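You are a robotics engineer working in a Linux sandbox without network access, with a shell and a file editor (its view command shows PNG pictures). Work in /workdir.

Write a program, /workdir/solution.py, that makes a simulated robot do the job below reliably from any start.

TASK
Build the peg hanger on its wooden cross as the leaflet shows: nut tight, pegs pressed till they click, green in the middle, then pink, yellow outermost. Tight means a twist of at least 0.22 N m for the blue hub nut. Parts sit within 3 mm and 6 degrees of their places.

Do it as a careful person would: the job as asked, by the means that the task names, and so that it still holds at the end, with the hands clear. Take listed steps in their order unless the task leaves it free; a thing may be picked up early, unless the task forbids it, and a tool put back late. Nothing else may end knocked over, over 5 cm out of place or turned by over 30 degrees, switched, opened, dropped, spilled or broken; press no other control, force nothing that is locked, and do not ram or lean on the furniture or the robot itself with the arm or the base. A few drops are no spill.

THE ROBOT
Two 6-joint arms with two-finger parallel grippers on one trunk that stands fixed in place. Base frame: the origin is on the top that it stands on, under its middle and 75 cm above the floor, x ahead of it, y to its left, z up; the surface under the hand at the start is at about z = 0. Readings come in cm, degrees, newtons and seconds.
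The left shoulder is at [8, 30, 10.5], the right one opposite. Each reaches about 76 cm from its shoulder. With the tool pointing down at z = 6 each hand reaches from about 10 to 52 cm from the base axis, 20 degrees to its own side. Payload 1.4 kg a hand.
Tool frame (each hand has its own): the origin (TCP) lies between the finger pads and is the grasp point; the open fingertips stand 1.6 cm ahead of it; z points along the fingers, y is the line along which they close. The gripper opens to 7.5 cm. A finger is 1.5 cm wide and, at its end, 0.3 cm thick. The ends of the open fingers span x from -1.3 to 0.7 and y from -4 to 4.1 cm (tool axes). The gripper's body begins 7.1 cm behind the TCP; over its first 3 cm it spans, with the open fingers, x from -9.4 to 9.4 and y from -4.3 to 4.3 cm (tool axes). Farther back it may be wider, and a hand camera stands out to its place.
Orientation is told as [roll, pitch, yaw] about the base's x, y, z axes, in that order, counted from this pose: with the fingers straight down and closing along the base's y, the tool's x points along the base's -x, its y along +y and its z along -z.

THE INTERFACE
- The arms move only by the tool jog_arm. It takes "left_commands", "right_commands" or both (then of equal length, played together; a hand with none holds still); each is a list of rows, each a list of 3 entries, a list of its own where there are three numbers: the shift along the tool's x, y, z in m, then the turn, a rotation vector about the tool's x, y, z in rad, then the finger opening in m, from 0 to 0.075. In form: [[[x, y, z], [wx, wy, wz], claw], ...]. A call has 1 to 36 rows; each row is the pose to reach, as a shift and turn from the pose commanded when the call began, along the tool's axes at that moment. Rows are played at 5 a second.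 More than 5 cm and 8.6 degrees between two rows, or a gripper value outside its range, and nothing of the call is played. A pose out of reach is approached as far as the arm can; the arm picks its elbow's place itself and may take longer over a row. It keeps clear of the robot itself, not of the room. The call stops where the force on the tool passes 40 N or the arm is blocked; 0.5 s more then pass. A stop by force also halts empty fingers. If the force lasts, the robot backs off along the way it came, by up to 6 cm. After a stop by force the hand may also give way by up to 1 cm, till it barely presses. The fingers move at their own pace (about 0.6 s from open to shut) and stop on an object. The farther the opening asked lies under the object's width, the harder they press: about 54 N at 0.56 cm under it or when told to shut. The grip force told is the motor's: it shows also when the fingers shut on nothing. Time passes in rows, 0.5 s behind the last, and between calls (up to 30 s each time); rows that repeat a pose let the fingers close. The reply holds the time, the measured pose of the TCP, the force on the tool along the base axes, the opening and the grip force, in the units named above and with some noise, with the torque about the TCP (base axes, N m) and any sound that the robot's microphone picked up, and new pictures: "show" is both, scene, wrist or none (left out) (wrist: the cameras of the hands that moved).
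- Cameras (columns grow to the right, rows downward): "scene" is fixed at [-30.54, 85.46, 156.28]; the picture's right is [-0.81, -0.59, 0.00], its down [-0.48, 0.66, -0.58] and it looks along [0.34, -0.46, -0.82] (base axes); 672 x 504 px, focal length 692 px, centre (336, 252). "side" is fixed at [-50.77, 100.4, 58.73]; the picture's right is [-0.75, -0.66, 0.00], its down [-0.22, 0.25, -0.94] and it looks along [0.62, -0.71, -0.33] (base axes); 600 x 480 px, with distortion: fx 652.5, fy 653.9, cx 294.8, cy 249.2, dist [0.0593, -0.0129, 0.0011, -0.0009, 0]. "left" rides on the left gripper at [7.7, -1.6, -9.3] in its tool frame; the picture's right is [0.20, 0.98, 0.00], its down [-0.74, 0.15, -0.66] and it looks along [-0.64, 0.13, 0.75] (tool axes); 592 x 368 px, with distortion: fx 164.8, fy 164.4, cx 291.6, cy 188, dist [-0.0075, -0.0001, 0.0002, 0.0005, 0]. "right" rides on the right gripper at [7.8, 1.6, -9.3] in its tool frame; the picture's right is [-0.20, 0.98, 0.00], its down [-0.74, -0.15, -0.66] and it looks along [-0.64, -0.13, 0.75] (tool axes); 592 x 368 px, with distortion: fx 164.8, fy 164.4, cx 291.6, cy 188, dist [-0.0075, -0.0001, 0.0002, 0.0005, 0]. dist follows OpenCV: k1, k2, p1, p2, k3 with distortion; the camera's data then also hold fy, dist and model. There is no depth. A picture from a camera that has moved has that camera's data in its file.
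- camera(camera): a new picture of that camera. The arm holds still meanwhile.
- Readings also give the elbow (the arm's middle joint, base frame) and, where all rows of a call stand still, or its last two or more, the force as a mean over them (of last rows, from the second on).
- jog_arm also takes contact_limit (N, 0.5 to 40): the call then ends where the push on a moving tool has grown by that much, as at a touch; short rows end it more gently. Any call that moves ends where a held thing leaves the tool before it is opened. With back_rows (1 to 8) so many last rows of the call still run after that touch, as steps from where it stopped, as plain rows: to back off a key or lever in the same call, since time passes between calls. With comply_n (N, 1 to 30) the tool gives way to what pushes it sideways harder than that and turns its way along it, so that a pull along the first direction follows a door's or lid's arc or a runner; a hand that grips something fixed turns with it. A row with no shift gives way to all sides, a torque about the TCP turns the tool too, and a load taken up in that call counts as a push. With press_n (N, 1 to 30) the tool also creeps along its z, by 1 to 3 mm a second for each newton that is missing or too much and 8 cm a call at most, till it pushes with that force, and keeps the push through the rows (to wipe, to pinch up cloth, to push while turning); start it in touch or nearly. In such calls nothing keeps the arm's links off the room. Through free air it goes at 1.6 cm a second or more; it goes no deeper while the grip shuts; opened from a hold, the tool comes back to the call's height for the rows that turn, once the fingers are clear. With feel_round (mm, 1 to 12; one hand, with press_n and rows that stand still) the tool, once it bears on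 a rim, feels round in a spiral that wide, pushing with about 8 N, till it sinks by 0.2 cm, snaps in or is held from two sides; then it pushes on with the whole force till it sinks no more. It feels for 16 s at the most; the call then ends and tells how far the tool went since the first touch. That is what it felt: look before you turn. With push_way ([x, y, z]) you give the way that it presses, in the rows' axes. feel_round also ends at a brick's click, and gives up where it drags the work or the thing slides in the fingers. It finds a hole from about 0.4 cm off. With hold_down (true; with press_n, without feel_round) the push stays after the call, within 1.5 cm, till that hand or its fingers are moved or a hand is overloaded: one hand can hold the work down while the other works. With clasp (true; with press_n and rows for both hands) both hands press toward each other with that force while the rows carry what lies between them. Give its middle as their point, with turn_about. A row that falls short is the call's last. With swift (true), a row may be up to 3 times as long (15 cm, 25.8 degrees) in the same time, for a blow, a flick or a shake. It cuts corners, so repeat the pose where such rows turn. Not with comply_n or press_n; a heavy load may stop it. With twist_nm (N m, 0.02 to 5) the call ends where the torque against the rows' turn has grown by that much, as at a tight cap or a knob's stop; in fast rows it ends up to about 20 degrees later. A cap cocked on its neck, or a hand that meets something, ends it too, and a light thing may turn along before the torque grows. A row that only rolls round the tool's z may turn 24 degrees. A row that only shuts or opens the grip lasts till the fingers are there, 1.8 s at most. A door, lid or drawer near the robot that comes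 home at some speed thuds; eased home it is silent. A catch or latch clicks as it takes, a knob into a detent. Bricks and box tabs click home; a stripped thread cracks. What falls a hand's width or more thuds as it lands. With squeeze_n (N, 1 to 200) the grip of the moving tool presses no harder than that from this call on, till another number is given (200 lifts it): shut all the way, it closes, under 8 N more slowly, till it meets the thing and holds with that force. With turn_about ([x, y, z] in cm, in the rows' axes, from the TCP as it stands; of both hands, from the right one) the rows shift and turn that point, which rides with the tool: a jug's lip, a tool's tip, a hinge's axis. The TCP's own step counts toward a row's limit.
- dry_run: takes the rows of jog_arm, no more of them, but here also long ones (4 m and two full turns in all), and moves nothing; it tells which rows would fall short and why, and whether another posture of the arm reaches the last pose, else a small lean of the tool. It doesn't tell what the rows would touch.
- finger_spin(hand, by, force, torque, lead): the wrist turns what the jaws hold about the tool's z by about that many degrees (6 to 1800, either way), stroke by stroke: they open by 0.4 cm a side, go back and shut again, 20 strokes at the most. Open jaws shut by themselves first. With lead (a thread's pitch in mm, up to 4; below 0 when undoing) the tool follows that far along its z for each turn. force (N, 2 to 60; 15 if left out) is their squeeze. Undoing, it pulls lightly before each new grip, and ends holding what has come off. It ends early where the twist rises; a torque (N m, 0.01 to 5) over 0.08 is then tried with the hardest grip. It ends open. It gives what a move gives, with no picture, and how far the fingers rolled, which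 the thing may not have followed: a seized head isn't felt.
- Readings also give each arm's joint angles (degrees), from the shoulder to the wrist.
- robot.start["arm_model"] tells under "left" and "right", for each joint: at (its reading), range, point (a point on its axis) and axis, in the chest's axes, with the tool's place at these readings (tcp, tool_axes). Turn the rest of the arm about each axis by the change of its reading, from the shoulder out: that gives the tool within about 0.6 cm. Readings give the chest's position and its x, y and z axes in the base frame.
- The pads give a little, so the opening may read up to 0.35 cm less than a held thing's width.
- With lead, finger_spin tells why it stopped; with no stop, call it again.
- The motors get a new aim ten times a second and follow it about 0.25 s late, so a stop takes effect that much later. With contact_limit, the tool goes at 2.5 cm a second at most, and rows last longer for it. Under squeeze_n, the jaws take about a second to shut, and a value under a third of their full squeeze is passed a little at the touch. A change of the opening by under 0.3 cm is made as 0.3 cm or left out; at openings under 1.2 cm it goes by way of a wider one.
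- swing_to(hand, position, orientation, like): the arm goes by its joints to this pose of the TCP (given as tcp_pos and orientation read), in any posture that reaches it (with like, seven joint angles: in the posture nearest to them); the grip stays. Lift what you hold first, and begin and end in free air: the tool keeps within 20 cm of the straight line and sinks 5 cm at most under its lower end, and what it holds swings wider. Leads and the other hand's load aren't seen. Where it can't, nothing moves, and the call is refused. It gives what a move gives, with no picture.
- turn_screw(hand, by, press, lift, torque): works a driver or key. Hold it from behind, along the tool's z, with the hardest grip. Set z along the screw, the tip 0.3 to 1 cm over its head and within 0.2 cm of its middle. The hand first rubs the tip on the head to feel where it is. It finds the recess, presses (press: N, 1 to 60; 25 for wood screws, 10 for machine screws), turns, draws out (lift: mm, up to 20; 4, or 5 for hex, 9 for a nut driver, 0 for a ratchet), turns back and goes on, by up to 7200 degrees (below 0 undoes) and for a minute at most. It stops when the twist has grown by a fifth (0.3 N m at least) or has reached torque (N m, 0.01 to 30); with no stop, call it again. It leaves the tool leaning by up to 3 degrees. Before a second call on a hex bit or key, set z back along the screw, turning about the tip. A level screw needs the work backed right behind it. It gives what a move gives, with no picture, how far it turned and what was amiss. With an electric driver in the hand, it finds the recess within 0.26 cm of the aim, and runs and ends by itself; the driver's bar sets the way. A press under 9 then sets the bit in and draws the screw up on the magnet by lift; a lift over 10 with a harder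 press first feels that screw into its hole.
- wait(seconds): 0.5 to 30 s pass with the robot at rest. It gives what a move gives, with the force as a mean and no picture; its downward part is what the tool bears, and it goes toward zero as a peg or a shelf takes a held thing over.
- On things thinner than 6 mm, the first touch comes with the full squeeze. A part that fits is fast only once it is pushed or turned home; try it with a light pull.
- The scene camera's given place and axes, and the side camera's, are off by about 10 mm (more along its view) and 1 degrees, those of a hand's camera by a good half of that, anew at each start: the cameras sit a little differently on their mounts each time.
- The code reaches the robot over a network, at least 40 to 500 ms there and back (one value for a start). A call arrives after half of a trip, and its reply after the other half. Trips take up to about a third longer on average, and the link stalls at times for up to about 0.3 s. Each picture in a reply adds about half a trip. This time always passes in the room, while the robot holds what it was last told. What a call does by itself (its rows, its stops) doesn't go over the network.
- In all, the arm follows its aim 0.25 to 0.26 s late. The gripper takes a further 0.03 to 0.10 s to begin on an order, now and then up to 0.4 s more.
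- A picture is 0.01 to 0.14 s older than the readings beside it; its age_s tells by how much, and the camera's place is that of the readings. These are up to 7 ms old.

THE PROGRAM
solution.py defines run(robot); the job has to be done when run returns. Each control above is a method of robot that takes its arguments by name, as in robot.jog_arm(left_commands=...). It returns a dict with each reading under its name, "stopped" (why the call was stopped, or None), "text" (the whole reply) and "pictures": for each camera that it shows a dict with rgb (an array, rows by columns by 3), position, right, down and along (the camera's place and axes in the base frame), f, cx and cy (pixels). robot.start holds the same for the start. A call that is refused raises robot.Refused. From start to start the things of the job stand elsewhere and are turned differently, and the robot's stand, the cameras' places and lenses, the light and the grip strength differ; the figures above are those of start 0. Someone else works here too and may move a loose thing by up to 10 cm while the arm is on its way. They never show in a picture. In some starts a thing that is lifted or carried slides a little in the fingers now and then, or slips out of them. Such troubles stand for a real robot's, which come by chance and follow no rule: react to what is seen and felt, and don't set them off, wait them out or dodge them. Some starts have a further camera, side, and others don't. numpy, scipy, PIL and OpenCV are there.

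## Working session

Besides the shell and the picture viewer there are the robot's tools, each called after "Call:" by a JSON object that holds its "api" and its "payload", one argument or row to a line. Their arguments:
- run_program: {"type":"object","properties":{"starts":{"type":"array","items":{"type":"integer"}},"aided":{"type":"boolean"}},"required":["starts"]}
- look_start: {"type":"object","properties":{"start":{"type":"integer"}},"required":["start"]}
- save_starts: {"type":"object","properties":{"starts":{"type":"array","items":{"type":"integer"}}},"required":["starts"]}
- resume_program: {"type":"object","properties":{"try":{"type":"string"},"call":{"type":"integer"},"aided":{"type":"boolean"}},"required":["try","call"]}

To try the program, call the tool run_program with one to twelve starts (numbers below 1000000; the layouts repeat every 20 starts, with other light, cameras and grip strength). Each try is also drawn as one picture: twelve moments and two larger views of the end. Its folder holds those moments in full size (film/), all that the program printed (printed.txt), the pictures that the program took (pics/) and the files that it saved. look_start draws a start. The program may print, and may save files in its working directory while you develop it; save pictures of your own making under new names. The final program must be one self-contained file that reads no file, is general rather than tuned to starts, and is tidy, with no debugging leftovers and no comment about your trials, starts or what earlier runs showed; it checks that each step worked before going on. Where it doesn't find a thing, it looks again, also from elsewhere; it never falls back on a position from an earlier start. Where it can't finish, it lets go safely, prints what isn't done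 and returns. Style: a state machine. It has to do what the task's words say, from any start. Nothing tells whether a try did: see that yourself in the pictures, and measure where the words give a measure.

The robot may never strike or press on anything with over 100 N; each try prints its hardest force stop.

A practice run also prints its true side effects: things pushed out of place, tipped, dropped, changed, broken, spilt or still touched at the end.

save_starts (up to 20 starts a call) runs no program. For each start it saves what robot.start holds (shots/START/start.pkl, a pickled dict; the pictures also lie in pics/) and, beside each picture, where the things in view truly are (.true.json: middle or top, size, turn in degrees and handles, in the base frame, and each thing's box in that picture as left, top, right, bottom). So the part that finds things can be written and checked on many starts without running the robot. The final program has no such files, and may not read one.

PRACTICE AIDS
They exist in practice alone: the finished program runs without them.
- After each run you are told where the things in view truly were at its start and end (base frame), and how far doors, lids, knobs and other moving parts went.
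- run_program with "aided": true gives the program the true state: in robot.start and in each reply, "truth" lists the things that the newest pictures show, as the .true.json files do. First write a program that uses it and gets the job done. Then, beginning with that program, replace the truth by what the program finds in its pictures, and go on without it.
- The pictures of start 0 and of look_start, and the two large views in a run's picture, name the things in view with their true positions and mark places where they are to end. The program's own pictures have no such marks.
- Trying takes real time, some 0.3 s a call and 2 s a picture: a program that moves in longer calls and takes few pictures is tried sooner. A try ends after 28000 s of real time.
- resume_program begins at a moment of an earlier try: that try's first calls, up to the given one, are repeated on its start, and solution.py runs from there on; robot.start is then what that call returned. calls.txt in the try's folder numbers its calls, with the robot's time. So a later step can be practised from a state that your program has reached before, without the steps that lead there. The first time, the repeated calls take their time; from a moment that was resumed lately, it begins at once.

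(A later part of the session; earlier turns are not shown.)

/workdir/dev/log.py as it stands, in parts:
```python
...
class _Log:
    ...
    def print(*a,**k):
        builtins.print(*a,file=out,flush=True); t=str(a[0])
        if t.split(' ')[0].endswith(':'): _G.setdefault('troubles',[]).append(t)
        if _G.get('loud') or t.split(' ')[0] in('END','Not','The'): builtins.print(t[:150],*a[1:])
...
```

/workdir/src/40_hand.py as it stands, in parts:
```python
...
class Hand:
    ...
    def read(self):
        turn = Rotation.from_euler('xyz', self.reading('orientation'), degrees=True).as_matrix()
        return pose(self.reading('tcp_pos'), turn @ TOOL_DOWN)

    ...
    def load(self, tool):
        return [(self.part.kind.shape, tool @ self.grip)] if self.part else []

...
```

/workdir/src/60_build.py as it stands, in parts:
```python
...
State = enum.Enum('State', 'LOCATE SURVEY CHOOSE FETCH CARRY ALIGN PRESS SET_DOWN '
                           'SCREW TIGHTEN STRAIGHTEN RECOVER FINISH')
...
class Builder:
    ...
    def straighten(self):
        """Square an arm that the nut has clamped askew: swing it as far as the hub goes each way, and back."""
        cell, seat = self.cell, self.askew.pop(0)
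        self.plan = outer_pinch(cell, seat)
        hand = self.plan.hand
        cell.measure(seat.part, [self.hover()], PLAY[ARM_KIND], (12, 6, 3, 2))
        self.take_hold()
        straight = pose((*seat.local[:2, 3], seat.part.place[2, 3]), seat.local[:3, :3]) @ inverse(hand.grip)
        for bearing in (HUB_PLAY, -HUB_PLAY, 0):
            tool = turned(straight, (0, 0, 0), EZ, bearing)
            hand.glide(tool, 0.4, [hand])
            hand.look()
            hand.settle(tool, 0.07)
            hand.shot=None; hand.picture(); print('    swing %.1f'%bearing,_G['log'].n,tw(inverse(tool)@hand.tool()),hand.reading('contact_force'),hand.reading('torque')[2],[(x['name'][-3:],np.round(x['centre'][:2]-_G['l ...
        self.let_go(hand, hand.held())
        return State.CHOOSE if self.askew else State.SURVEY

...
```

```bash
cd /workdir; cat src/40_hand.py
```

```text
# ---------------------------------------------------------------------------
# One arm with its gripper and camera
# ---------------------------------------------------------------------------
OPEN, SHUT = 7.5, 0.0
LINK_BALLS, LINK_RADIUS = 12, 4.8
ARMS_APART, LINK_BERTH = 2.5, 1.0  # room between the arms, and what the robot wants on top of that around a link
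IN_THE_OPEN = 1.3  # room all round from which a hand may move freely


class Trouble(Exception):
    """A step went wrong; the state machine decides how to go on."""


class NoWay(Trouble):
    """A hand can't get to a pose; it is still in free air."""


class Hand:
    def __init__(self, cell, side):
        self.cell, self.side = cell, side
        start = cell.readings
        chest = pose(start['chest position'], np.array(start['chest axes']).T)
        self.shoulder = chest @ pose((*start['arm_model'][side]['point'][0][:2], 0))
        self.home = np.array([40.0 if side == 'left' else -40.0, -10, 85, 80, 0, 0])
        self.lens = Picture(start['pictures'][side])
        self.mount = inverse(self.read()) @ self.lens.told
        self.mount_info, self.balance = spread(0.6, 0.6), np.zeros(3)
        self.calibration, self.bias, self.command = None, np.eye(4), self.read()
        self.opening, self.shot = OPEN, start['pictures'][side]
        self.part, self.grip = None, None
        self.shunned = []  # tool poses at which something has gone wrong

    # --- where it is -------------------------------------------------------
    def reading(self, name):
        return self.cell.readings[f'{self.side}_{name}']

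    def read(self):
        turn = Rotation.from_euler('xyz', self.reading('orientation'), degrees=True).as_matrix()
        return pose(self.reading('tcp_pos'), turn @ TOOL_DOWN)

    def joints(self):
        """Its joint readings. The tool's pose tells them more finely, but for a wrist over the shoulder."""
        sign = -1 if self.side == 'left' else 1
        told = (np.delete(self.reading('joint angles'), 2) - (0, 0, 0, 0, 90, 0)) * (sign, 1, 1, 1, -sign, sign)
        fine = joints_for(inverse(self.shoulder) @ self.read())
        return fine if np.abs(fine - told).max() < 3 else told

    def tool(self):
        return self.calibration.tool(self.joints()) @ self.bias

    def joints_at(self, tools):
        return self.calibration.joints(tools @ inverse(self.bias))

    def held(self):
        return self.tool() @ self.grip

    def grips(self):
        """Whether its fingers are shut on anything."""
        return self.opening == SHUT and self.reading('width') > 0.5

    def holds(self, width):
        """Whether its fingers are shut on something about this wide."""
        return self.opening == SHUT and -0.4 < self.reading('width') - width < 0.3

    def gripper(self):
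        return gripper_shape(round(self.reading('width'), 2))

    def bodies(self):
        """Gripper and links as they show in pictures."""
        return [(self.gripper(), self.tool())] + list(zip(LINKS, self.calibration.frames(self.joints())))

    def load(self, tool):
        return [(self.part.kind.shape, tool @ self.grip)] if self.part else []

    def cover(self, width, loaded):
        """Balls (x, y, z, radius in the tool's frame) that cover the hand, its camera and, if asked, its load."""
        lens, back = apply(self.mount, np.outer((-1.2, -3.2), EZ))
        bracket = [(*(back * (share, share, 1)), 1.3) for share in (0.25, 0.6)]
        balls = [gripper_balls(round(width, 1)), [(*lens, 1.7), (*back, 1.7)], bracket]
        if loaded and self.part:
            own = np.array(self.part.kind.balls, float)
            balls.append(np.c_[apply(self.grip, own[:, :3]), own[:, 3]])
        return np.vstack(balls)

    def balls(self, joints, width, loaded=False):
        """Centres (poses by balls by 3) and radii of the balls that cover hand and links."""
        frames, cover = self.calibration.frames(joints), self.cover(width, loaded)
        at = [frame[:, None, :3, 3] for frame in frames]
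        links = [at[k] + (at[k + 1] - at[k]) * share for k in (1, 2, 3) for share in (0.1, 0.4, 0.7, 1)]
        centres = np.concatenate([apply(frames[6], cover[:, :3])] + links, 1)
        return centres, np.r_[cover[:, 3], np.full(LINK_BALLS, LINK_RADIUS)]

    def free(self, joints, obstacles, width, loaded=False, rises=(0,)):
        """Free space (cm) around each ball at each of these joint readings, and the balls' radii."""
        centres, radii = self.balls(joints, width, loaded)
        free = np.min([obstacles.distance(centres + rise * EZ) for rise in rises], 0)
        free[:, :-LINK_BALLS] = np.minimum(free[:, :-LINK_BALLS], from_itself(joints, self.cover(width, loaded)[:, :3]))
        return free - radii, radii

    def apart(self, joints, width, other_joints=None):
        """Least room to spare toward the other arm, as it stands or at each of `other_joints`."""
        other = self.cell.other(self)
        centres, radii = self.balls(joints, width, True)
        theirs, sizes = other.balls(other.joints()[None] if other_joints is None else other_joints,
                                    other.reading('width'), True)
        mine, big = ((r > 1) | (np.arange(len(r)) % 6 == 0) for r in (radii, sizes))
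        radii, sizes = (r + LINK_BERTH * (r == LINK_RADIUS) for r in (radii, sizes))
        both = radii[mine, None] + sizes[big] + self.cell.arms_apart
        return np.min([(np.linalg.norm(centres[:, mine, None] - there[big], axis=3) - both).min((1, 2))
                       for there in theirs], 0)

    def clearance(self, joints, obstacles, width, other_joints=None):
        """Least free space at each of these joint readings, with its load and the other arm."""
        return np.minimum(self.free(joints, obstacles, width, True)[0].min(1), self.apart(joints, width, other_joints))

    def spare(self, tools, obstacles, width):
        """Least free space on the way down to each pose; finger tips may come nearer than the rest."""
        joints = self.joints_at(tools)
        free, radii = self.free(joints, obstacles, width, rises=(0, 1, 2.2, 3.5))
        free = (free * np.where(radii < 0.2, 6, np.where(radii < 1.2, 2, 1))).min(1)
        return np.minimum(free, self.apart(joints, width, self.cell.other(self).home[None]))

    def effort(self, tools, force=0):
        """Cost of working at each pose, lifting off it and pressing down there; inf where it can't."""
        lean = np.degrees(np.arccos(np.clip(-tools[..., 2, 2], -1, 1)))
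        costs, upright = np.full(lean.shape, np.inf), lean < 62
        joints = self.joints_at(tools[upright])
        room = np.min([leeway(joints), 1.5 + leeway(self.joints_at(shifted(tools[upright], 1.6 * EZ))),
                       2 + leeway(joints + force * flex(joints, 0.8 * EZ))], 0)
        stretch = (65 - joints[:, 2]).clip(0) / 25
        costs[upright] = np.where(room > 2, lean[upright] / 30 + 5 / np.maximum(room, 2) + stretch, np.inf)
        for tool in self.shunned:
            off = ((tools - tool) ** 2).sum(-2)
            costs += 3 * np.exp(-off[..., :3].sum(-1) / 0.3 - off[..., 3] / 4)
        return costs

    def raised(self, tool, rise):
        """The pose `rise` above a pose, leaning outward by as little as the arm's reach asks for."""
        tips = apply(tool, (0, 0, 1.2))
        axis = np.cross(tips - self.calibration.base()[:3, 3], EZ)
        tools = shifted(np.array([turned(tool, tips, axis, lean) for lean in range(0, 31, 2)]), rise * EZ)
        return tools[np.minimum(leeway(self.joints_at(tools)), 1).argmax()]

    def in_the_open(self, tool, rise):
        """The lowest pose, `rise` or more above a pose, in which the hand has room all round."""
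        tools = np.array([self.raised(tool, rise + more) for more in range(8)])
        joints = self.joints_at(tools)
        free = self.free(np.nan_to_num(joints), self.cell.obstacles(), self.opening, True)[0].min(1)
        return tools[np.where(leeway(joints) > -0.9, np.minimum(free, IN_THE_OPEN), -np.inf).argmax()]

    # --- seeing ------------------------------------------------------------
    def picture(self):
        """The newest picture of its camera, posed in the tool's frame."""
        if self.shot is None:
            self.jog([np.zeros(6)], [self])
        picture = Picture(self.shot, self.balance)
        picture.pose = self.mount
        return picture

    def find_mount(self):
        """Correct the camera's place on the hand by the outline of the fingers."""
        picture, fits = self.picture(), []
        for shift in ((0, 0, 0), (0.8, 0, 0), (-0.8, 0, 0), (0, 0.8, 0), (0, -0.8, 0)):
            fits.append(Fit([(picture, [])], [(self.gripper(), pose())], pose(), self.mount_info, self.mount,
                            (20, 12, 6, 3, 2), start=pose(shift)))
            if fits[-1].support > 0.85:
                break
        fit = max(fits, key=lambda f: f.support)
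        if fit.support > 0.6:
            self.mount, self.mount_info = inverse(fit.place) @ self.mount, fit.info
        return fit.support > 0.6

    def look(self, lost=False):
        """Take a picture, locate the tool by the board in it, and pose it in the board's frame."""
        picture, joints, other = self.picture(), self.joints(), self.cell.other(self)
        forecast, info = inverse(self.calibration.tool(joints)), self.calibration.info(joints)
        own = [(self.gripper(), pose())] + self.load(pose())
        group = self.cell.bodies() + other.bodies() + other.load(other.tool())
        fit, start = None, forecast
        for attempt in range(3 if lost else 2):
            if lost:
                start = colour_search(picture, own, forecast, info / 1.5, attempt)
            picture.rebalance(own + [(shape, start @ place) for shape, place in group])
            reaches = (16, 10, 6, 3, 2) if lost or attempt else (7, 3.5, 2)
            new = Fit([(picture, own)], group, forecast, info, pose(), reaches, start=start)
            fit = new if fit is None or new.hits > fit.hits else fit
            if fit.support > 0.7:
                break
        wanted = 0.7 if lost else 0.35 if fit.precision > 0.85 else 0.5
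        picture.located = fit.support > wanted and fit.hits > (200 if lost else 35)
        if picture.located:
            self.calibration.learn(joints, inverse(fit.place), fit.info)
            self.bias = inverse(fit.place @ self.calibration.tool(joints))
            self.balance = picture.balance
        picture.pose, picture.hands = self.tool() @ self.mount, self.bodies() + other.bodies()
        self.shot = None
        return picture

    # --- moving ------------------------------------------------------------
    def jog(self, twists, show=(), **options):
        """Play rows that count from the commanded pose; returns whether a twist ended them.

        The hands in `show` take a picture afterwards.
        """
        def rows(hand):
            return [[(x[:3] / 100).tolist(), x[3:].tolist(), hand.opening / 100] for x in np.array(twists) * (hand is self)]

        commands = {f'{hand.side}_commands': rows(hand) for hand in (self, *show)}
        reply = self.cell.call('jog_arm', show='wrist' if show else 'none', **commands, **options)
        self.command = self.command @ from_twist(twists[-1])
        if reply['stopped'] or 'out of reach' in reply['text']:
            self.command = self.read()
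        if 'meet the other arm' in reply['text']:
            self.cell.arms_apart = min(self.cell.arms_apart + ARMS_APART, 4 * ARMS_APART)
            raise NoWay('the arms have come too near each other')
        stopped = reply['stopped']
        if stopped and not ('twist_nm' in options and 'torque grew' in stopped):
            raise Trouble(stopped)
        return bool(stopped)

    def ease(self):
        """Take back what the command lies beyond something that holds the hand up; False if nothing does."""
        length, turn = gap(self.command, self.read())
        if length < 1.6 and turn < 5:
            return False
        count = 2 + int(max(length / 2, turn / 5))
        self.jog(np.outer(np.linspace(0, 1, count)[1:], to_twist(inverse(self.command) @ self.read())))
        return True

    def play(self, path, show=(), **options):
        """Run through these joint readings; returns whether a twist ended that."""
        if np.isnan(path).any():
            raise NoWay(f'a pose is out of the {self.side} hand\'s reach')
        targets = list(self.shoulder @ chain(np.vstack([path] + [path[-1]] * bool(show)))[-1])
        while targets:
            back = inverse(self.read())
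            twists = [to_twist(back @ target) for target in targets[:36]]
            twists[1:] = itertools.takewhile(lambda x: np.linalg.norm(x[3:]) < 2.6, twists[1:])
            targets = targets[len(twists):]
            if self.jog(twists, () if targets else show, **options):
                return True
        return False

    def glide(self, target, step=1.5, show=(), **options):
        """Move straight to a true pose of the tool, `step` cm a row."""
        now = self.tool()
        length, turn = gap(now, target)
        count, twist = int(max(length / step, turn / 5)) + 1, to_twist(inverse(now) @ target)
        tools = np.array([now @ from_twist(twist * k / count) for k in range(1, count + 1)])
        self.play(self.joints_at(tools), show, **options)

    def settle(self, target, tolerance):
        """Correct what the soft joints have left of a move; returns the shift that is still missing."""
        for _ in range(3):
            if gap(self.tool(), target)[0] > tolerance and gap(self.command, self.read())[0] < 1.2:
                self.glide(target)
        return target[:3, 3] - self.tool()[:3, 3]

    def fingers(self, opening, squeeze=200):
        self.opening = opening
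        self.jog([np.zeros(6)], squeeze_n=squeeze)

    def turn(self, point, degrees):
        """Tell the hand that much farther round an upright axis; returns the twist (N m) on it about that."""
        tool = self.tool()
        self.jog([to_twist(inverse(tool) @ turned(tool, point, EZ, degrees))] * 2)
        lever = (self.tool()[:3, 3] - point) / 100
        return self.reading('torque')[2] + np.cross(lever, self.reading('contact_force'))[2]

    def push(self, point, forces, until=lambda: False):
        """Bear straight down at a point with each force in turn, then take the force off again."""
        joints = self.joints()
        give, borne = flex(joints, apply(inverse(self.tool()), point)), 0
        for force in [*forces, 0]:
            if force and until():
                continue
            ramp = np.linspace(borne, force, 2 + int(abs(force - borne) / 4))
            tools = chain(joints + np.outer(np.r_[ramp, force], give))[-1]
            self.jog([to_twist(inverse(tools[0]) @ tool) for tool in tools[1:]])
            borne = force

    def exits(self, joints, obstacles, width):
        """The stops that lead up from these joint readings into the open, and ever higher ways on from there.

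        They go straight up at first, then by the shoulder.
        """
        tool = self.calibration.tool(joints)
        stops = self.joints_at(np.array([self.raised(tool, rise) for rise in (2.5, 5, 7.5)]))
        stops = [joints] + list(stops[leeway(stops) > -0.9])
        lifts = [stops[-1] - lift * np.eye(6)[1] for lift in (8, 16, 27, 40)]
        stops += [stop for stop in lifts if leeway(stop) > min(leeway(stops[-1]), 0) - 0.9]
        first = np.minimum(self.free(np.array(stops), obstacles, width, True)[0].min(1), IN_THE_OPEN).argmax()
        return stops[:first + 1], [stops[first:k + 1] for k in range(first, len(stops))]

    def route(self, goal):
        """Joint readings, a row apart, that lead to `goal` clear of everything."""
        obstacles, width, best = self.cell.obstacles(), max(self.opening, self.reading('width')), None
        (leave, ups), (arrive, downs) = (self.exits(end, obstacles, width) for end in (self.joints(), goal))
        ends = self.clearance(np.array([leave[-1], arrive[-1]]), obstacles, width)
        pairs = sorted(itertools.product(ups, downs), key=lambda pair: len(pair[0] + pair[1]))
        for via, (up, down) in itertools.product(([], [self.home]), pairs):
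            path = through(up + via + down[::-1])
            steps = np.diff(self.balls(path, width, True)[0][:, :-LINK_BALLS], axis=0)
            way = np.r_[0, np.linalg.norm(steps, axis=2).max(1).cumsum()]
            wanted, least = (np.minimum(ends + slope * np.c_[way, way[-1] - way] - 0.2, most).min(1)
                             for slope, most in ((0.1, 2.5), (0.03, 1.3)))
            free = self.clearance(path, obstacles, width)
            margin = (free - wanted).min()
            if (free > least - 0.15).all() and (best is None or margin > best[0]):
                best = margin, up + via + down[::-1]
            if margin > -0.05:
                break
        if best is None:
            raise NoWay(f'the {self.side} hand finds no clear way')
        path = through(leave[:-1] + best[1] + arrive[-2::-1])
        tools, speeds = chain(path)[-1], np.clip(1 + self.clearance(path[1:], obstacles, width), 1.2, 4.0)
        steps = np.array([gap(a, b) for a, b in zip(tools, tools[1:])])
        rows = np.r_[0, np.maximum(steps[:, 0] / speeds, steps[:, 1] / 7).cumsum()]
        at = np.linspace(0, rows[-1], int(rows[-1]) + 2)[1:]
        return np.array([np.interp(at, rows, column) for column in path.T]).T

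    def go(self, goal, show=()):
        """Go to joint readings through free air, past the other arm as it stands."""
        self.bias = np.eye(4)
        if self.apart(goal[None], self.opening)[0] < 0:
            raise NoWay(f'the other arm is in the way of the {self.side} hand')
        self.play(np.vstack([self.route(goal), goal]), show)
        if self.ease():
            raise Trouble(f'the {self.side} arm has met something')
        if gap(self.tool(), self.calibration.tool(goal))[0] > 4:
            raise NoWay(f'the {self.side} hand has fallen short')

    def rest(self):
        """Draw back to its own side, above the table; the other hand goes first if it is in the way."""
        try:
            self.go(self.home)
        except NoWay:
            other = self.cell.other(self)
            other.go(other.home)
            self.go(self.home)

    def travel(self, target, show=()):
        """Go to a true pose of the tool; the other hand makes way if it has to."""
        goal = self.calibration.joints(target)
        if leeway(goal) < -0.9:
            raise NoWay(f'a pose is out of the {self.side} hand\'s reach')
        try:
            self.go(goal, show)
        except NoWay:
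            self.cell.other(self).rest()
            self.go(goal, show)

    # --- places to look from -----------------------------------------------
    def free_poses(self, tools, order, room, other_joints=None):
        """Those of the numbers in `order` whose poses it reaches with `room` cm to spare all round."""
        joints, obstacles, order = self.joints_at(tools), self.cell.obstacles(), np.array(order, int)
        for some in batches(order[leeway(joints[order]) > 4], 20):
            yield from some[self.clearance(joints[some], obstacles, self.opening, other_joints) > room]

    def view(self, spot, distance, roll=0, room=2.5):
        """Go to where the camera sees `spot` past the finger tips, and take a picture."""
        out = unit((spot - self.calibration.base()[:3, 3]) * (1, 1, 0))
        choices = [(tilt / 10 + abs(turn - roll) / 20 + (d - distance) / 2,
                    pose(spot, rot(np.cross(out, EZ), tilt) @ rot(EZ, heading(out) - turn) @ TOOL_DOWN) @ pose((0, 0, -d)))
                   for tilt in range(0, 61, 6) for turn in range(-100, 101, 20) for d in distance + np.arange(0, 13, 3)]
        costs, tools = (np.array(column) for column in zip(*choices))
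        for k in self.free_poses(tools, np.argsort(costs, kind='stable'), room):
            return self.travel(tools[k], [self])
        raise NoWay(f'the {self.side} hand finds no place to look from')

    def sharpness(self, tool, bodies):
        """Information about the first body's pose that its camera would give from a pose of the tool."""
        self.lens.pose = tool @ self.mount
        return self.lens.sharpness(bodies)

    def coverage(self, tools, spots):
        """How well (0 to 1) its camera sees each spot from each pose, and along which lines."""
        cameras = tools @ self.mount
        lines = spots - cameras[:, None, :3, 3]
        rays = unit(lines) @ cameras[:, :3, :3]
        shown = (np.abs(rays[..., :2]) < rays[..., 2:] * (1.55, 0.97)).all(-1)
        shown[shown] = np.isinf(gripper_shape(OPEN).cast(self.mount[:3, 3], rays[shown] @ self.mount[:3, :3].T)[0])
        return shown * np.clip((55 - np.linalg.norm(lines, axis=2)) / 30, 0, 1), unit(lines)

    def overviews(self):
        """Tool poses that it reaches well above its half of the table."""
        tools = []
        for x, y, z in itertools.product((-16, -10, -4, 2, 8), range(8, 45, 6), (15, 20)):
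            at = np.array([x, y if self.side == 'left' else -y, z + 4 * (y < 15)])
            out = (at - self.calibration.base()[:3, 3]) * (1, 1, 0)
            tools += [pose(at, rot(np.cross(out, EZ), lean) @ rot(EZ, heading(out) + roll) @ TOOL_DOWN)
                      for lean in (-12, 0, 15, 30) for roll in (-75, -35, 0, 35, 75)]
        return np.array(tools)[leeway(self.joints_at(np.array(tools))) > 5]

    def side_views(self):
        """Tool poses, about the origin, whose camera sees it from the side and beside the fingers."""
        tools = []
        for bearing, off, tilt in itertools.product(range(0, 360, 15), (45, -45), (0, 15, 30)):
            turn = rot(EZ, bearing + 180 + off) @ rot(EY, -tilt) @ TOOL_DOWN
            tools += [pose(distance * way - turn @ self.mount[:3, 3], turn)
                      for way in (rot(EZ, bearing) @ rot(EY, -rise) @ EX for rise in (12, 22, 32, 42))
                      for distance in (20, 24, 28, 33, 40)]
        return np.array(tools)
```

```bash
cd /workdir; cat src/45_cell.py; cat dev/x5.py; cat dev/build.py; ls runs | tail -30
```

```text
# ---------------------------------------------------------------------------
# The robot and everything that it knows of
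# ---------------------------------------------------------------------------
LEAFLET_ZONE = leaflet(pose((15, -2.7, 0)), 27)  # kept clear of till the leaflet has been measured
# How a part may have slid between the fingers: along the tool's x and z, and about its y.
SLIDES = ([(0, 0, 0), (0, 0.8, 0)] + [(x, z, 0) for x in (-0.7, 0.7) for z in (0, 1)]
          + [(0, z, turn) for z in (0, 1) for turn in (-12, 12, -25, 25)])


class Cell:
    def __init__(self, robot):
        self.robot, self.readings, self.clicks = robot, robot.start, 0
        self.arms_apart = ARMS_APART  # grows while the robot finds its arms too near each other
        self.hands = [Hand(self, side) for side in ('left', 'right')]
        self.hub = Part(HUB_KIND, pose())
        self.seats = seats_on(Seat(HUB_KIND, None, pose(), self.hub))
        self.parts, self.leaflet = [self.hub], LEAFLET_ZONE

    def call(self, control, **arguments):
        try:
            self.readings = getattr(self.robot, control)(**arguments)
        except self.robot.Refused as refusal:
            raise Trouble(f'{control} was refused: {refusal}') from refusal
        self.clicks += any(sound in str(self.readings.get('heard')) for sound in ('snap', 'click'))
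        for hand in self.hands:
            hand.shot = (self.readings.get('pictures') or {}).get(hand.side)
        return self.readings

    def other(self, hand):
        return self.hands[hand is self.hands[0]]

    def lying(self, without=None):
        held = [hand.part for hand in self.hands]
        return [part for part in self.parts if part is not without and part not in held]

    def loose(self, kind=None):
        seated = [self.hub] + [seat.part for seat in self.seats]
        return [part for part in self.lying() if part not in seated and kind in (None, part.kind)]

    def missing(self, kind):
        return sum(seat.kind is kind for seat in self.seats) - sum(part.kind is kind for part in self.parts)

    def add(self, part):
        """Take note of a part that has been found, loose or on a seat."""
        self.parts.append(part)
        for seat in self.seats:
            if seat.kind is part.kind and seat.part is None and seat.parent.part and sits(part.place, seat):
                seat.part = part

    def forget(self, part):
        self.parts.remove(part)
        for holder in self.seats + self.hands:
            if holder.part is part:
                holder.part = None

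    def bodies(self, without=None):
        """All that shows in pictures but for the robot and its load, the board first."""
        things = [self.leaflet] + self.lying(without)
        return [(BOARD, pose()), (ROOM, pose())] + [(thing.kind.shape, thing.place) for thing in things]

    def obstacles(self, without=None, beneath=GROUND + RAIL_BLOCKS):
        left, right = (hand.calibration.base()[:3, 3] * (1, 1, 0) for hand in self.hands)
        robot = pose((left + right) / 2, rot(EZ, heading(left - right) - 90))
        robot = robot @ pose(-self.hands[0].shoulder[0, 3] * EX)
        blocks = beneath + FURNITURE + [(robot @ at, size) for at, size in MAST]
        if self.parts == [self.hub]:
            blocks.append(block(-14, 14, -36, 46, 0, 7.7))
        things = [self.leaflet] + self.lying(without)
        return Obstacles(blocks + [(thing.place @ at, size) for thing in things for at, size in thing.kind.hull])

    def look(self):
        """Pictures of both hands, but for one that can't be located while the other can."""
        if any(hand.shot is None for hand in self.hands):
            self.hands[0].jog([np.zeros(6)], self.hands)
        pictures = [hand.look() for hand in self.hands]
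        return [picture for picture, hand in zip(pictures, self.hands) if picture.located or hand.part] or pictures

    def look_around(self, spots, count, taken):
        """Pictures from the views that add most to what those in the list `taken` show of the spots."""
        views = [(hand, tool) for hand in self.hands for tool in hand.overviews]
        quality, lines = (np.concatenate(a) for a in zip(*(hand.coverage(hand.overviews, spots) for hand in self.hands)))
        gain, pictures = quality.copy(), []
        for k in range(len(taken) + count):
            if k == len(taken):
                taken.append(gain.sum(1).argmax())
            likeness = np.exp(((lines * lines[taken[k]]).sum(2) - 1) / 0.1)
            gain *= 1 - quality[taken[k]] * (0.5 + 0.5 * likeness)
        for hand, tool in (views[k] for k in sorted(taken[-count:], key=lambda k: views[k][1][1, 3])):
            hand.opening = OPEN
            try:
                hand.travel(tool, [hand])
            except NoWay:
                continue
            pictures.append(hand.look())
        return [picture for picture in pictures if picture.located]

    def find_leaflet(self, pictures):
        """Measure where behind the board the leaflet stands."""
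        others = [(BOARD, pose()), (ROOM, pose()), (HUB, pose())]
        views, place = [(picture, others + picture.hands) for picture in pictures], pose((17, -3, 0))
        for shift in (0, 2.5, -2.5, 5, -5):
            fit = Fit(views, [(LEAFLET_FACE, pose())], place, spread((2, 4, 0.1), (0.1, 1, 3)),
                      reaches=(12, 8, 4, 2.5), start=shifted(place, shift * EY))
            if fit.support > 0.8 and fit.hits > 100:
                self.leaflet = leaflet(fit.place, 21.3)
                return

    def measure(self, part, pictures, info, reaches=(8, 4, 2.5)):
        """Fit a lying part near its known place, which is updated if the pictures bear the fit out."""
        bodies = self.bodies(part) + [body for hand in self.hands for body in hand.load(hand.tool())]
        fit = fit_part(part.kind, pictures, bodies, part.place, info, reaches=reaches)
        if fit.good:
            part.place = fit.place
        return fit

    def gauge(self, hand, pictures):
        """Measure how a part sits in the fingers, between which it may have slid; False if it isn't seen."""
        tool, place, bodies = hand.tool(), hand.held(), self.bodies()

        def fit(x, z, turn, doubt):
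            info = spread((0.2 * doubt, 0.07, 0.2 * doubt), (1, 3 * doubt, 1))
            return fit_part(hand.part.kind, pictures, bodies, place, info, tool @ pose(0.8 * EZ), (10, 5, 2.5),
                            tool @ pose((x, 0, z), rot(EY, turn)) @ hand.grip)

        best = fit(0, 0, 0, 1)
        to_beat = best.score + 0.08
        for slide in SLIDES:
            if best.support > 0.75:
                break
            slid = fit(*slide, 4)
            if slid.score > to_beat:
                best, to_beat = slid, slid.score
        if best.good:
            hand.grip = inverse(tool) @ best.place
        return best.good

    def watch(self, worker, tools, kind, place, afresh=False):
        """Have the idle hand look from the side at where a part will be, clear of the worker's poses.

        The last of the poses is that in which the worker is to be watched. The view is the one that
        best makes up for what the worker's own camera can't tell; `afresh` asks for another one.
        """
        hand, spot = self.other(worker), apply(place, kind.middle)
        hand.opening = SHUT
        views = np.concatenate([hand.tool()[None], shifted(hand.side_views, spot + EZ)])
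        cameras = views @ hand.mount
        lines = spot - cameras[:, :3, 3]
        seen = np.einsum('nij,ni->nj', cameras[:, :3, :3], lines)
        costs = np.linalg.norm(lines, axis=1) / 8 - np.abs(unit(lines) @ tools[-1][:3, 1]) - unit(lines)[:, 2]
        costs[0] -= 0.6
        costs += 4 * afresh * np.exp((unit(lines) @ unit(lines[0]) - 1) / 0.15)
        framed = (np.abs(seen[:, :2]) < seen[:, 2:] * (1.4, 0.8)).all(1) & (views[:, 2, 3] > 10.5)
        order = [k for k in np.argsort(costs) if framed[k]]
        bodies = [(kind.shape, place), (gripper_shape(BAR_WIDTH), tools[-1])]
        bodies += [body for body in self.bodies() if body[1] is not place]
        known, choices = spread(0.5, 8) + worker.sharpness(tools[-1], bodies), []
        sweep = worker.joints_at(np.array([worker.tool(), *tools]))
        for k in itertools.islice(hand.free_poses(views, order, 2, sweep), 100):
            doubt = np.linalg.inv(known + hand.sharpness(views[k], bodies + [(gripper_shape(SHUT), views[k])]))
            choices.append((costs[k] + 40 * np.sqrt(np.trace(doubt[:3, :3])), k))
        for _, k in sorted(choices)[:6]:
            with contextlib.suppress(NoWay):
                return hand.go(hand.calibration.joints(views[k]), self.hands) if k else None
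        return hand.go(hand.home)

def experiment(b):
    import builtins
    L=_G['log']; s=L.start; hit=None
    t,k,n=RESUME[min(RESUME,key=lambda T:abs(T-s['time']))]
    f=open('/workdir/runs/%03d_start%d/log.pkl'%(t,k),'rb')
    while True:
        name,kw,r=_pk.load(f)
        if name=='state' and kw[0]==n: hit=kw
        if name=='state' and kw[0]>=n: break
    b.cell=cell=_restore(hit[2],s); cell.robot=L; L.hub=np.array([*HUBS[k%20],0])
    for h in cell.hands: h.command=h.read()
    b.nut=cell.seats[4]; b.located=True; b.searches=1; b.plan=None; b.setbacks=0; b.turned=0; b.twist=0.6; b.mishaps=0; b.askew=cell.seats[:4]; b.surveyed=b.progress()
    st=State.CHOOSE
    while st not in STOP: st=getattr(b,st.name.lower())()
HUBS={0:(35,4),1:(30,9),2:(30,4),3:(35,9),4:(30,-1),5:(35,9),6:(30,-6),7:(35,-1),8:(35,4),9:(30,14),10:(35,4),11:(35,4),12:(35,14),13:(35,14),14:(30,4),15:(30,-6),16:(35,4),17:(35,4),18:(30,-1),19:(35,4)}
RESUME={641:(18,95,268),542:(18,91,262)}
STOP=(State.FETCH,State.FINISH)
Builder.__init__=lambda b,r:None
"""build.py [final | EXP...]: src (+ log + experiment) -> solution.py"""
import sys,glob
s='\n\n\n'.join(open(f).read().rstrip() for f in sorted(glob.glob('/workdir/src/*.py')))+'\n'
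if sys.argv[1:]!=['final']:
    s+=open('/workdir/dev/log.py').read()+''.join(open(a).read() for a in sys.argv[1:])
open('/workdir/solution.py','w').write(s); compile(s,'solution.py','exec'); print(len(s.split('\n')),'lines')
013_start55
013_start56
013_start57
013_start58
013_start59
014_start60
014_start61
014_start64
014_start65
014_start66
014_start67
014_start72
014_start74
014_start75
014_start79
015_start4
016_start4
017_start4
018_start81
018_start83
018_start84
018_start87
018_start89
018_start90
018_start91
018_start94
018_start95
018_start98
019_start95
020_start95
```

```bash
cd /workdir; grep -h "swing" runs/020_start95/trace.txt runs/020_start95/printed.txt | cut -c1-330 | head -14; python dev/t73.py 018 2>&1 | tail -14 | cut -c1-200; cat dev/t73.py | head -30
```

```text
    swing 3.8 12 [ 0.05 -0.02 -0.05] [ 0.  -0.  -0.4] [0.1, 0.8, 0.3] -0.04 [('arm', array([7.1, 0.2]), 4), ('arm', array([-7.2, -0.3]), 4), ('arm', array([-0.3,  7.1]), 3), ('arm', array([ 0. , -7.2]), 1), ('nut', array([ 0. , -0.1]), -22), ('hub', array([ 0. , -0.1]), 1)]
    swing -3.8 17 [ 0.05 -0.07  0.03] [0.  0.  0.2] [0.2, 0.3, -0.2] 0.08 [('arm', array([ 7.1, -0.6]), -4), ('arm', array([-7.2,  0.1]), 0), ('arm', array([0.3, 7.1]), -1), ('arm', array([-0.2, -7.2]), 0), ('nut', array([ 0. , -0.1]), -26), ('hub', array([ 0. , -0.1]), -3)]
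    swing 0.0 20 [ 0.03  0.01 -0.02] [-0.1  0.2  0.3] [-1.8, -0.4, -0.8] -0.05 [('arm', array([ 7.2, -0.2]), 0), ('arm', array([-7.2, -0.2]), 3), ('arm', array([-0.1,  7.1]), 1), ('arm', array([ 0. , -7.2]), 2), ('nut', array([ 0. , -0.1]), -23), ('hub', array([ 0. , -0.1]), -1)]
    swing 3.8 32 [ 0.02  0.01 -0.01] [-0.4 -0.1 -0.1] [1.7, -1.8, 1.3] 0.03 [('arm', array([7.1, 0.1]), 1), ('arm', array([-7.2, -0.3]), 3), ('arm', array([-0.4,  7.1]), 4), ('arm', array([ 0.2, -7.2]), 3), ('nut', array([-0.1,  0. ]), -21), ('hub', array([-0.1,  0. ]), 1)]
    swing -3.8 37 [-0.02 -0.07 -0.03] [0.3 0.1 0.3] [-1.0, 0.6, 0.6] -0.01 [('arm', array([ 7.2, -0.1]), 0), ('arm', array([-7.1, -0.2]), 2), ('arm', array([0.3, 7. ]), -4), ('arm', array([ 0. , -7.3]), 2), ('nut', array([ 0. , -0.1]), -23), ('hub', array([ 0. , -0.1]), -1)]
    swing 0.0 41 [-0.05  0.02 -0.  ] [-0.1 -0.3 -0.3] [1.6, -1.0, 1.3] -0.19 [('arm', array([ 7.2, -0.1]), 1), ('arm', array([-7.1, -0.1]), 2), ('arm', array([0.1, 7.1]), 0), ('arm', array([ 0.1, -7.2]), 1), ('nut', array([ 0. , -0.1]), -23), ('hub', array([ 0. , -0.1]), -1)]
    swing 3.8 54 [ 0.07  0.15 -0.  ] [-0.7  0.1 -0.3] [-2.0, 0.1, 2.3] 0.01 [('arm', array([7.3, 0. ]), 1), ('arm', array([-7.1, -0.2]), 2), ('arm', array([0. , 7.1]), 1), ('arm', array([ 0.3, -7.2]), 4), ('nut', array([ 0.1, -0.1]), -22), ('hub', array([ 0.1, -0.1]), 0)]
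    swing -3.8 59 [-0.02 -0.13  0.  ] [ 0.5 -0.1  0.3] [-1.8, -1.7, 1.8] 0.05 [('arm', array([7.3, 0. ]), 1), ('arm', array([-7.1, -0.3]), 3), ('arm', array([0. , 7.1]), 1), ('arm', array([-0.2, -7.2]), -4), ('nut', array([ 0.1, -0.1]), -22), ('hub', array([ 0.1, -0.1]), 0)]
    swing 0.0 62 [-0.   -0.02 -0.01] [0.2 0.1 0.4] [-0.8, -0.7, 0.2] -0.02 [('arm', array([7.1, 0.1]), 2), ('arm', array([-7.2, -0.3]), 3), ('arm', array([-0.2,  7.1]), 2), ('arm', array([ 0. , -7.1]), 0), ('nut', array([-0.1,  0. ]), -22), ('hub', array([-0.1,  0. ]), 1)]
    swing 3.8 75 [-0.08  0.01  0.03] [-0.1 -0.3 -0.2] [1.4, 1.2, 0.5] 0.0 [('arm', array([7.1, 0.1]), 2), ('arm', array([-7.2, -0.4]), 5), ('arm', array([-0.2,  7.1]), 2), ('arm', array([ 0. , -7.2]), 0), ('nut', array([-0.1, -0.1]), -21), ('hub', array([-0.1,  0. ]), 1)]
    swing -3.8 80 [-0.16 -0.01  0.01] [ 0.2 -0.3  0.5] [2.8, -0.7, 0.7] 0.01 [('arm', array([ 7.2, -0.4]), -2), ('arm', array([-7.2,  0.5]), -4), ('arm', array([0.4, 7.1]), -2), ('arm', array([-0.3, -7.1]), -2), ('nut', array([0., 0.]), -26), ('hub', array([0., 0.]), -3)]
    swing 0.0 84 [-0.09  0.02  0.  ] [-0.  -0.4 -0.3] [3.2, 0.6, 0.9] -0.01 [('arm', array([ 7.1, -0.2]), -1), ('arm', array([-7.3,  0.1]), 1), ('arm', array([0.3, 7.1]), -2), ('arm', array([-0.2, -7.1]), -2), ('nut', array([0., 0.]), -24), ('hub', array([0., 0.]), -2)]
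81 hub -4.2/-3 rel [4.  4.3 3.  3.8] / [3, 3, 2, 3] | hub -3.5/-2 rel [3.6 3.9 2.6 3.2] / [2, 3, 1, 2]
83 hub -2.6/-1 rel [2.1 2.8 0.8 3.9] / [0, 1, -1, 2] | hub -0.9/+0 rel [1.2 2.5 0.5 3.5] / [1, 1, -1, 3]
84 hub -4.1/-2 rel [3.4 4.5 4.4 4.4] / [1, 2, 2, 2] | hub -3.3/-2 rel [2.3 3.4 3.1 3.4] / [1, 2, 2, 2]
87 hub -2.2/-1 rel [0.6 0.5 3.5 3.9] / [0, -1, 2, 3] | hub -1.7/-1 rel [-0.3 -0.7  2.6  3. ] / [-1, -1, 2, 2]
89 hub -4.3/-2 rel [3.6 4.8 3.8 3.8] / [1, 3, 1, 1] | hub -3.5/-2 rel [3.5 4.3 3.4 3. ] / [2, 3, 2, 2]
90 hub -3.8/-3 rel [2.7 3.4 3.8 4.2] / [2, 3, 3, 4] | hub -3.7/-3 rel [2.6 2.9 3.9 4.1] / [2, 2, 3, 4]
91 hub -0.4/+0 rel [-1.5  0.9  0.1  3.2] / [-2, 0, 0, 3] | hub -1.2/-1 rel [-1.5  0.9  0.1  3.3] / [-2, 1, 0, 3]
94 hub -3.7/-2 rel [3.1 4.3 2.6 4.5] / [1, 2, 1, 3] | hub -1.0/+1 rel [3.9 4.3 3.  4.9] / [2, 2, 1, 3]
95 hub -4.5/-3 rel [4.4 3.7 4.7 4.7] / [3, 2, 3, 3] | hub -4.2/-3 rel [3.4 3.4 4.1 4.4] / [2, 2, 3, 3]
98 hub -2.4/-1 rel [1.1 2.9 4.  1. ] / [0, 2, 3, 0] | hub -2.4/-1 rel [1.  3.5 4.1 1. ] / [0, 2, 3, 0]
"""t73.py TRIES: hub yaw from the eyes vs truth, arms relative to it (after the surveys with the nut on)"""
exec(open('/workdir/dev/dv.py').read())
for t in map(int,sys.argv[1:]):
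  for k in sorted(int(d.split('start')[1]) for d in glob.glob('/workdir/runs/%03d_start*'%t)):
    if not os.path.exists(rundir(t,k)+'/log.pkl'): continue
    H=np.array(HUBS[k%20]); cur={}; prev=None; out=[]
    for name,kw,r in lg.stream(rundir(t,k)):
        if r is not None:
            if 'left_tcp_pos' in r: rd={a:b for a,b in r.items() if a!='pictures'}
            for x in r.get('truth') or []:
                if 'centre' not in x: continue
                c=np.array(x['centre'])
                if x['name']=='blue hanger hub': cur['h']=x['yaw']+90
                if 'hanger arm' in x['name'] and abs(c[2]-9.3)<.15 and abs(np.linalg.norm(c[:2]-H)-7.15)<.4:
                    q=round(heading(c[:2]-H)/90)%4; cur[q]=wrap(x['yaw']-90*q)
        elif name=='state':
            if prev=='survey':
                cell=_restore(kw[2],rd)
                if cell.seats[4].part:
                    A=[inverse(pose(turn=s.local[:3,:3]))@s.part.place for s in cell.seats[:4]]
                    hy=np.mean([heading(a[:2,3]) for a in A]); ys=np.array([heading(a[:3,0]) for a in A])
                    out.append('hub %+.1f/%+.0f rel %s / %s'%(hy,cur['h'],(ys-hy).round(1),[int(cur[q]-cur['h']) for q in (0,1,3,2)]))
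            prev=kw[1]
    print(k,' | '.join(out[:1]+out[1:][-1:]))
```

```bash
cd /workdir; cat src/15_models.py; ls shots | head -3; python - <<'E'
import json,glob
f=sorted(glob.glob('/workdir/shots/0/pics/*scene*.true.json')+glob.glob('/workdir/shots/0/*scene*.true.json'))
print(f)
d=json.load(open(f[0]))
print(json.dumps(d)[:2500])
E
```

```text
# ---------------------------------------------------------------------------
# The kit and its surroundings. The board's frame is the program's world:
# origin on the table under the hub, x toward the leaflet, z up.
# ---------------------------------------------------------------------------
MAT_TOP, RAIL_TOP, HUB_TOP, BOLT_TOP, PIN_RADIUS, STUD = 0.8, 1.7, 8.3, 10.6, 2.4, 0.9
BAR_WIDTH, BAR_TOP, ARM_STUDS = 1.2, 1.1, {PINK: 4.4, YELLOW: 9.4}
NUT_WIDTH, FLANGE_WIDTH, NUT_TOP, PITCH = 3.4, 5.8, 2.1, 0.2
PEG_THICKNESS, PEG_HEAD_WIDTH = 1.3, 1.55
QUARTERS = [pose(turn=rot(EZ, 90 * k)) for k in range(4)]
ON_EDGE = pose(turn=rot(EX, 90))

RACKS = [(x - 0.87, x + 0.87, -32.97, -17.03, MAT_TOP, 1.38) for x in (-7.5, -0.5, 6.5)]
RAILS = [(x - 0.36, x + 0.36, 16.04, 33.47, MAT_TOP, RAIL_TOP) for x in (0, 7)]
FIN, POST = (4.7, 12.77, -0.47, 0.47, MAT_TOP, 8.27), (3.2, 4.67, -1.16, 1.16, MAT_TOP, 7.8)
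LUGS = [(3.5, 4.4, y, y + 0.3, HUB_TOP, 8.9) for y in (-1.05, 0.75)]
BOARD = Shape([prism(rounded(-13.09, 13.09, -35.6, 35.6, 1.0), 0.76, 0.77, MAT)]
              + [moved(box(*size, WOOD), q) for q in QUARTERS for size in (FIN, POST)]
              + [box(*size, WOOD) for size in RACKS + RAILS], 0.3)
BASIN = (8, 38, -68.5, -37.2, 0, 11)
ROOM = Shape([box(-28, 38, -58, 48, -1, 0, TABLE, False), box(*BASIN, OTHER, False)])
LEAFLET_LEAN = pose(turn=rot(EY, 30.4))
LEAFLET_FACE = Shape([moved(box(0, 0.3, -21, 21, 0, 30, WHITE), LEAFLET_LEAN)], 0.4)

GROUND = [block(-60, 60, -90, 90, -5, 0), block(-13.5, 13.5, -36, 36, -1, MAT_TOP)]
RAIL_BLOCKS = [block(*size) for size in RAILS]
FURNITURE = ([block(38, 60, -90, 90, 0, 90), block(*BASIN), drum(4.7, 0, HUB_TOP)]
             + [block(*size, q) for q in QUARTERS for size in [FIN] + LUGS] + [block(*size) for size in RACKS])
MAST = [drum(6.5, 0, 12), block(-40, 2.5, -3, 3, 0, 90)]  # in the robot's frame

# An arm's frame lies under its eye, x along the bar; nut and peg stand on their origins.
HUB = Shape([cylinder(4.6, 7.93, 8.31, BLUE, n=36), cylinder(0.65, HUB_TOP, 10.58, BLUE, n=8)]
            + [moved(box(*size, BLUE, False), q) for q in QUARTERS for size in LUGS], 0.2)
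ARM = Shape([cylinder(0.78, 0.04, 1.13, WHITE, n=16),
             prism(np.vstack([[(0, 0.58), (0, -0.58)], arc(9.75, 0, 0.58, -90, 180, 7)]), 0.04, 1.08, WHITE)]
            + [cylinder(0.29, 1.08, 1.97, WHITE, x, 8) for x in ARM_STUDS.values()], 0.12)
NUT = Shape([cylinder(2.9, 0.04, 0.34, BLUE, n=28), cylinder(1.66, 0.34, 2.05, BLUE, n=20),
             cylinder(0.28, 2.05, 2.99, BLUE, n=8)], 0.15)
PEG_OUTLINES = [[(-0.34, 6.21), (-0.77, 4.82), (-0.63, 3.62), (0.63, 3.62), (0.77, 4.82), (0.34, 6.21)]] + [
    [(side * 0.63, 3.62), (side * 1.08, 1.34), (side * 0.85, 1.31), (0, 3.62)] for side in (1, -1)]
PEGS = {c: Shape([cylinder(0.6, 0.01, 1.27, c), box(-0.12, 0.12, -0.3, 0.3, 1.27, 3.3, c, False)]
                 + [moved(prism(outline, -0.63, 0.63, c), ON_EDGE) for outline in PEG_OUTLINES], 0.12)
        for c in (GREEN, PINK, YELLOW)}

# Cross-sections of a finger in the tool's frame: z, x from and to, y from and to beyond the pad.
FINGER = np.array([(1.6, -0.48, 0.7, 0, 0.2), (0.7, -1.38, 0.7, 0, 0.4), (-0.5, -2.31, 0.7, 0.02, 0.54),
                   (-3.0, -4.59, 0.75, 0.19, 1.45), (-5.0, -6.19, 0.8, 0.28, 2.27),
                   (-6.1, -7.0, 0.8, 0.35, 2.35)])
FINGER_TIPS = [(x, 0, FINGER[0, 0]) for x in FINGER[0, 1:3]]
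LINKS = [Shape([solid]) for solid in (
    cylinder(3.9, -11, 0, OTHER, traced=False),
    moved(prism(rounded(-3.1, 3.1, -3.1, 30, 3), -3.6, 3.6, OTHER, False), ON_EDGE),
    box(-10, 4, -4, 4, -4, 28, OTHER, False), box(-4, 4, -4, 4, -4, 11, OTHER, False))]


@functools.lru_cache(32)
def gripper_shape(width):
    solids = [box(-9, 0.8, -5.2, 5.2, -20, -5.9, DARK, False)]
    for side in (1, -1):
        rings = [[(x, side * (width / 2 + y), z) for x, y in ((x0, y0), (x1, y0), (x1, y1), (x0, y1))]
                 for z, x0, x1, y0, y1 in FINGER]
        solids += [loft(rings[k], rings[k + 1], DARK, k < 4) for k in range(5)]
    return Shape(solids, 0.1)


@functools.lru_cache(32)
def gripper_balls(width):
    """Balls (x, y, z, radius in the tool's frame) that cover fingers, body and wrist."""
    balls = []
    for z in (1.5, 0.9, 0.2, -0.6, -1.5, -2.5, -3.7, -5.0):
        x0, x1, y0, y1 = (np.interp(-z, -FINGER[:, 0], FINGER[:, k]) for k in range(1, 5))
        r = (y1 - y0) / 2
        for x in np.linspace(x0 + r, x1 - r, 2 + int((x1 - x0) / (0.7 + 2 * r))):
            balls += [(x, side * (width / 2 + y0 + r), z, r) for side in (1, -1)]
    reach = max(3.4, width / 2 + 1.2)
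    balls += [(x, y, -7.6, 1.9) for x in np.linspace(-7.8, -0.7, 4) for y in np.linspace(-reach, reach, 4)]
    return np.array(balls + [(-CRANK, 0, z, 3.8) for z in (-11.0, -14.0, -17.0)])
0
1
10
['/workdir/shots/0/pics/000_scene.true.json']
{"time_s": 0.0, "things": [{"name": "white hanger arm", "centre": [23.5, 37.0, 1.8], "size": [11.1, 1.6, 2.0], "yaw": 17.0, "tilt": 0, "foot_top_z": [0.8, 2.8], "box": [267, 373, 310, 392]}, {"name": "white hanger arm", "centre": [44.4, 22.4, 2.4], "size": [11.1, 1.6, 2.0], "yaw": 170.0, "tilt": 8, "foot_top_z": [0.6, 4.2], "box": [251, 287, 276, 310]}, {"name": "white hanger arm", "centre": [38.2, 31.0, 2.7], "size": [11.1, 1.6, 2.0], "yaw": 0.0, "tilt": 0, "foot_top_z": [1.7, 3.7], "box": [241, 320, 276, 346]}, {"name": "white hanger arm", "centre": [28.2, 24.8, 1.8], "size": [11.1, 1.6, 2.0], "yaw": 97.0, "tilt": 0, "foot_top_z": [0.8, 2.8], "box": [292, 325, 313, 355]}, {"name": "blue hub nut", "centre": [39.2, 45.8, 1.5], "size": [5.8, 5.8, 3.0], "yaw": -36.0, "tilt": 0, "foot_top_z": [0.0, 3.0], "box": [205, 366, 229, 388]}, {"name": "green hanger peg", "centre": [41.5, -21.0, 4.5], "size": [2.1, 1.3, 6.2], "yaw": -90.0, "tilt": 0, "foot_top_z": [1.4, 7.6], "box": [362, 184, 370, 201]}, {"name": "pink hanger peg", "centre": [27.5, -15.0, 4.5], "size": [2.1, 1.3, 6.2], "yaw": -90.0, "tilt": 0, "foot_top_z": [1.4, 7.6], "box": [391, 220, 399, 237]}, {"name": "pink hanger peg", "centre": [27.5, -27.0, 4.5], "size": [2.1, 1.3, 6.2], "yaw": -90.0, "tilt": 0, "foot_top_z": [1.4, 7.6], "box": [414, 193, 422, 210]}, {"name": "pink hanger peg", "centre": [34.5, -21.0, 4.5], "size": [2.1, 1.3, 6.2], "yaw": -90.0, "tilt": 0, "foot_top_z": [1.4, 7.6], "box": [382, 195, 390, 212]}, {"name": "pink hanger peg", "centre": [41.5, -27.0, 4.5],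 "size": [2.1, 1.3, 6.2], "yaw": -90.0, "tilt": 0, "foot_top_z": [1.4, 7.6], "box": [374, 172, 382, 189]}, {"name": "yellow hanger peg", "centre": [27.5, -21.0, 4.5], "size": [2.1, 1.3, 6.2], "yaw": -90.0, "tilt": 0, "foot_top_z": [1.4, 7.6], "box": [403, 206, 411, 224]}, {"name": "yellow hanger peg", "centre": [34.5, -15.0, 4.5], "size": [2.1, 1.3, 6.2], "yaw": -90.0, "tilt": 0, "foot_top_z": [1.4, 7.6], "box": [370, 209, 378, 226]}, {"name": "yellow hanger peg", "centre": [34.5, -27.0, 4.5], "size": [2.1, 1.3, 6.2], "yaw": -90.0, "tilt": 0, "foot_top_z": [1.4, 7.6], "box": [394, 182, 402, 199]}, {"name": "yellow hanger peg", "centre": [41.5, -15.0, 4.5], "size": [2.1, 1.3, 6.2], "yaw": -90.0, "tilt": 0, "foot_top_z": [1.4, 7.6], "box": [350, 197, 358, 215]}, {"name": "blue hanger hub", "centre": [35.0, 4.0, 5.9], "size": [9.2, 9.2, 9.4], "yaw": -90.0, "tilt": 0, "foot_top_z": [1.2, 10.6], "box": [314, 240, 349, 271]}, {"name": 
```

```bash
cd /workdir; python - <<'E'
s=open('src/60_build.py').read()
L=[l for l in s.split('\n') if "print('    swing" not in l]
open('src/60_build.py','w').write('\n'.join(L))
s=open('dev/x5.py').read().replace("STOP=(State.FETCH,State.FINISH)","STOP=(State.FINISH,)")
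open('dev/x5.py','w').write(s)
E
python dev/build.py dev/x5.py
```

```text
2347 lines
```

Call:
{"api": "resume_program", "payload": {
  "try": "018_start95",
  "call": 268,
  "aided": true
}}

```text
start 95: the program ran to its end; ended at 1218 s after 314 calls; force stops 0; side effects: none; picture: runs/021_start95/film.png
truly, at the start (base frame, cm): white hanger arm middle [33.2, 12.0, 2.7], turned 0.0 degrees; white hanger arm middle [35.4, 27.6, 1.4], turned -88.0 degrees; white hanger arm middle [20.0, 28.5, 1.8], turned 112.0 degrees; white hanger arm middle [15.4, 14.2, 1.6], turned -122.0 degrees; blue hub nut middle [28.8, 32.1, 1.9], turned 165.0 degrees; green hanger peg middle [36.5, -31.0, 4.5], turned -90.0 degrees; pink hanger peg middle [22.5, -25.0, 4.5], turned -90.0 degrees; pink hanger peg middle [22.5, -37.0, 4.5], turned -90.0 degrees; pink hanger peg middle [29.5, -31.0, 4.5], turned -90.0 degrees; pink hanger peg middle [36.5, -37.0, 4.5], turned -90.0 degrees; yellow hanger peg middle [22.5, -31.0, 4.5], turned -90.0 degrees; yellow hanger peg middle [29.5, -25.0, 4.5], turned -90.0 degrees; yellow hanger peg middle [29.5, -37.0, 4.5], turned -90.0 degrees; yellow hanger peg middle [36.5, -25.0, 4.5], turned -90.0 degrees; blue hanger hub middle [30.0, -6.0, 5.9], turned -90.0 degrees; peg hanger leaflet middle [56.5, -9.5, 13.3], turned -91.0 degrees
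truly, at the end (base frame, cm): white hanger arm middle [37.1, -6.0, 9.3], turned 1.0 degrees; white hanger arm middle [22.7, -6.1, 9.3], turned -179.0 degrees; white hanger arm middle [30.1, 1.2, 9.3], turned 89.0 degrees; white hanger arm middle [29.9, -13.2, 9.3], turned -90.0 degrees; blue hub nut middle [29.9, -6.0, 10.9], turned -113.0 degrees; green hanger peg middle [29.9, -6.0, 14.6], turned 90.0 degrees; pink hanger peg middle [29.9, -12.8, 12.5], turned -90.0 degrees; pink hanger peg middle [23.1, -6.1, 12.5], turned 1.0 degrees; pink hanger peg middle [36.7, -6.0, 12.5], turned 1.0 degrees; pink hanger peg middle [30.1, 0.8, 12.5], turned 89.0 degrees; yellow hanger peg middle [29.9, -17.8, 12.5], turned 89.0 degrees; yellow hanger peg middle [41.7, -5.9, 12.5], turned -179.0 degrees; yellow hanger peg middle [30.2, 5.8, 12.5], turned 89.0 degrees; yellow hanger peg middle [18.1, -6.1, 12.5], turned 2.0 degrees; blue hanger hub middle [29.9, -6.0, 5.9], turned -91.0 degrees; peg hanger board middle [30.0, -6.0, 4.1], turned -90.0 degrees
END t=1218 calls=314 cpu=80 rss=224 setbacks=0.0 {}
```

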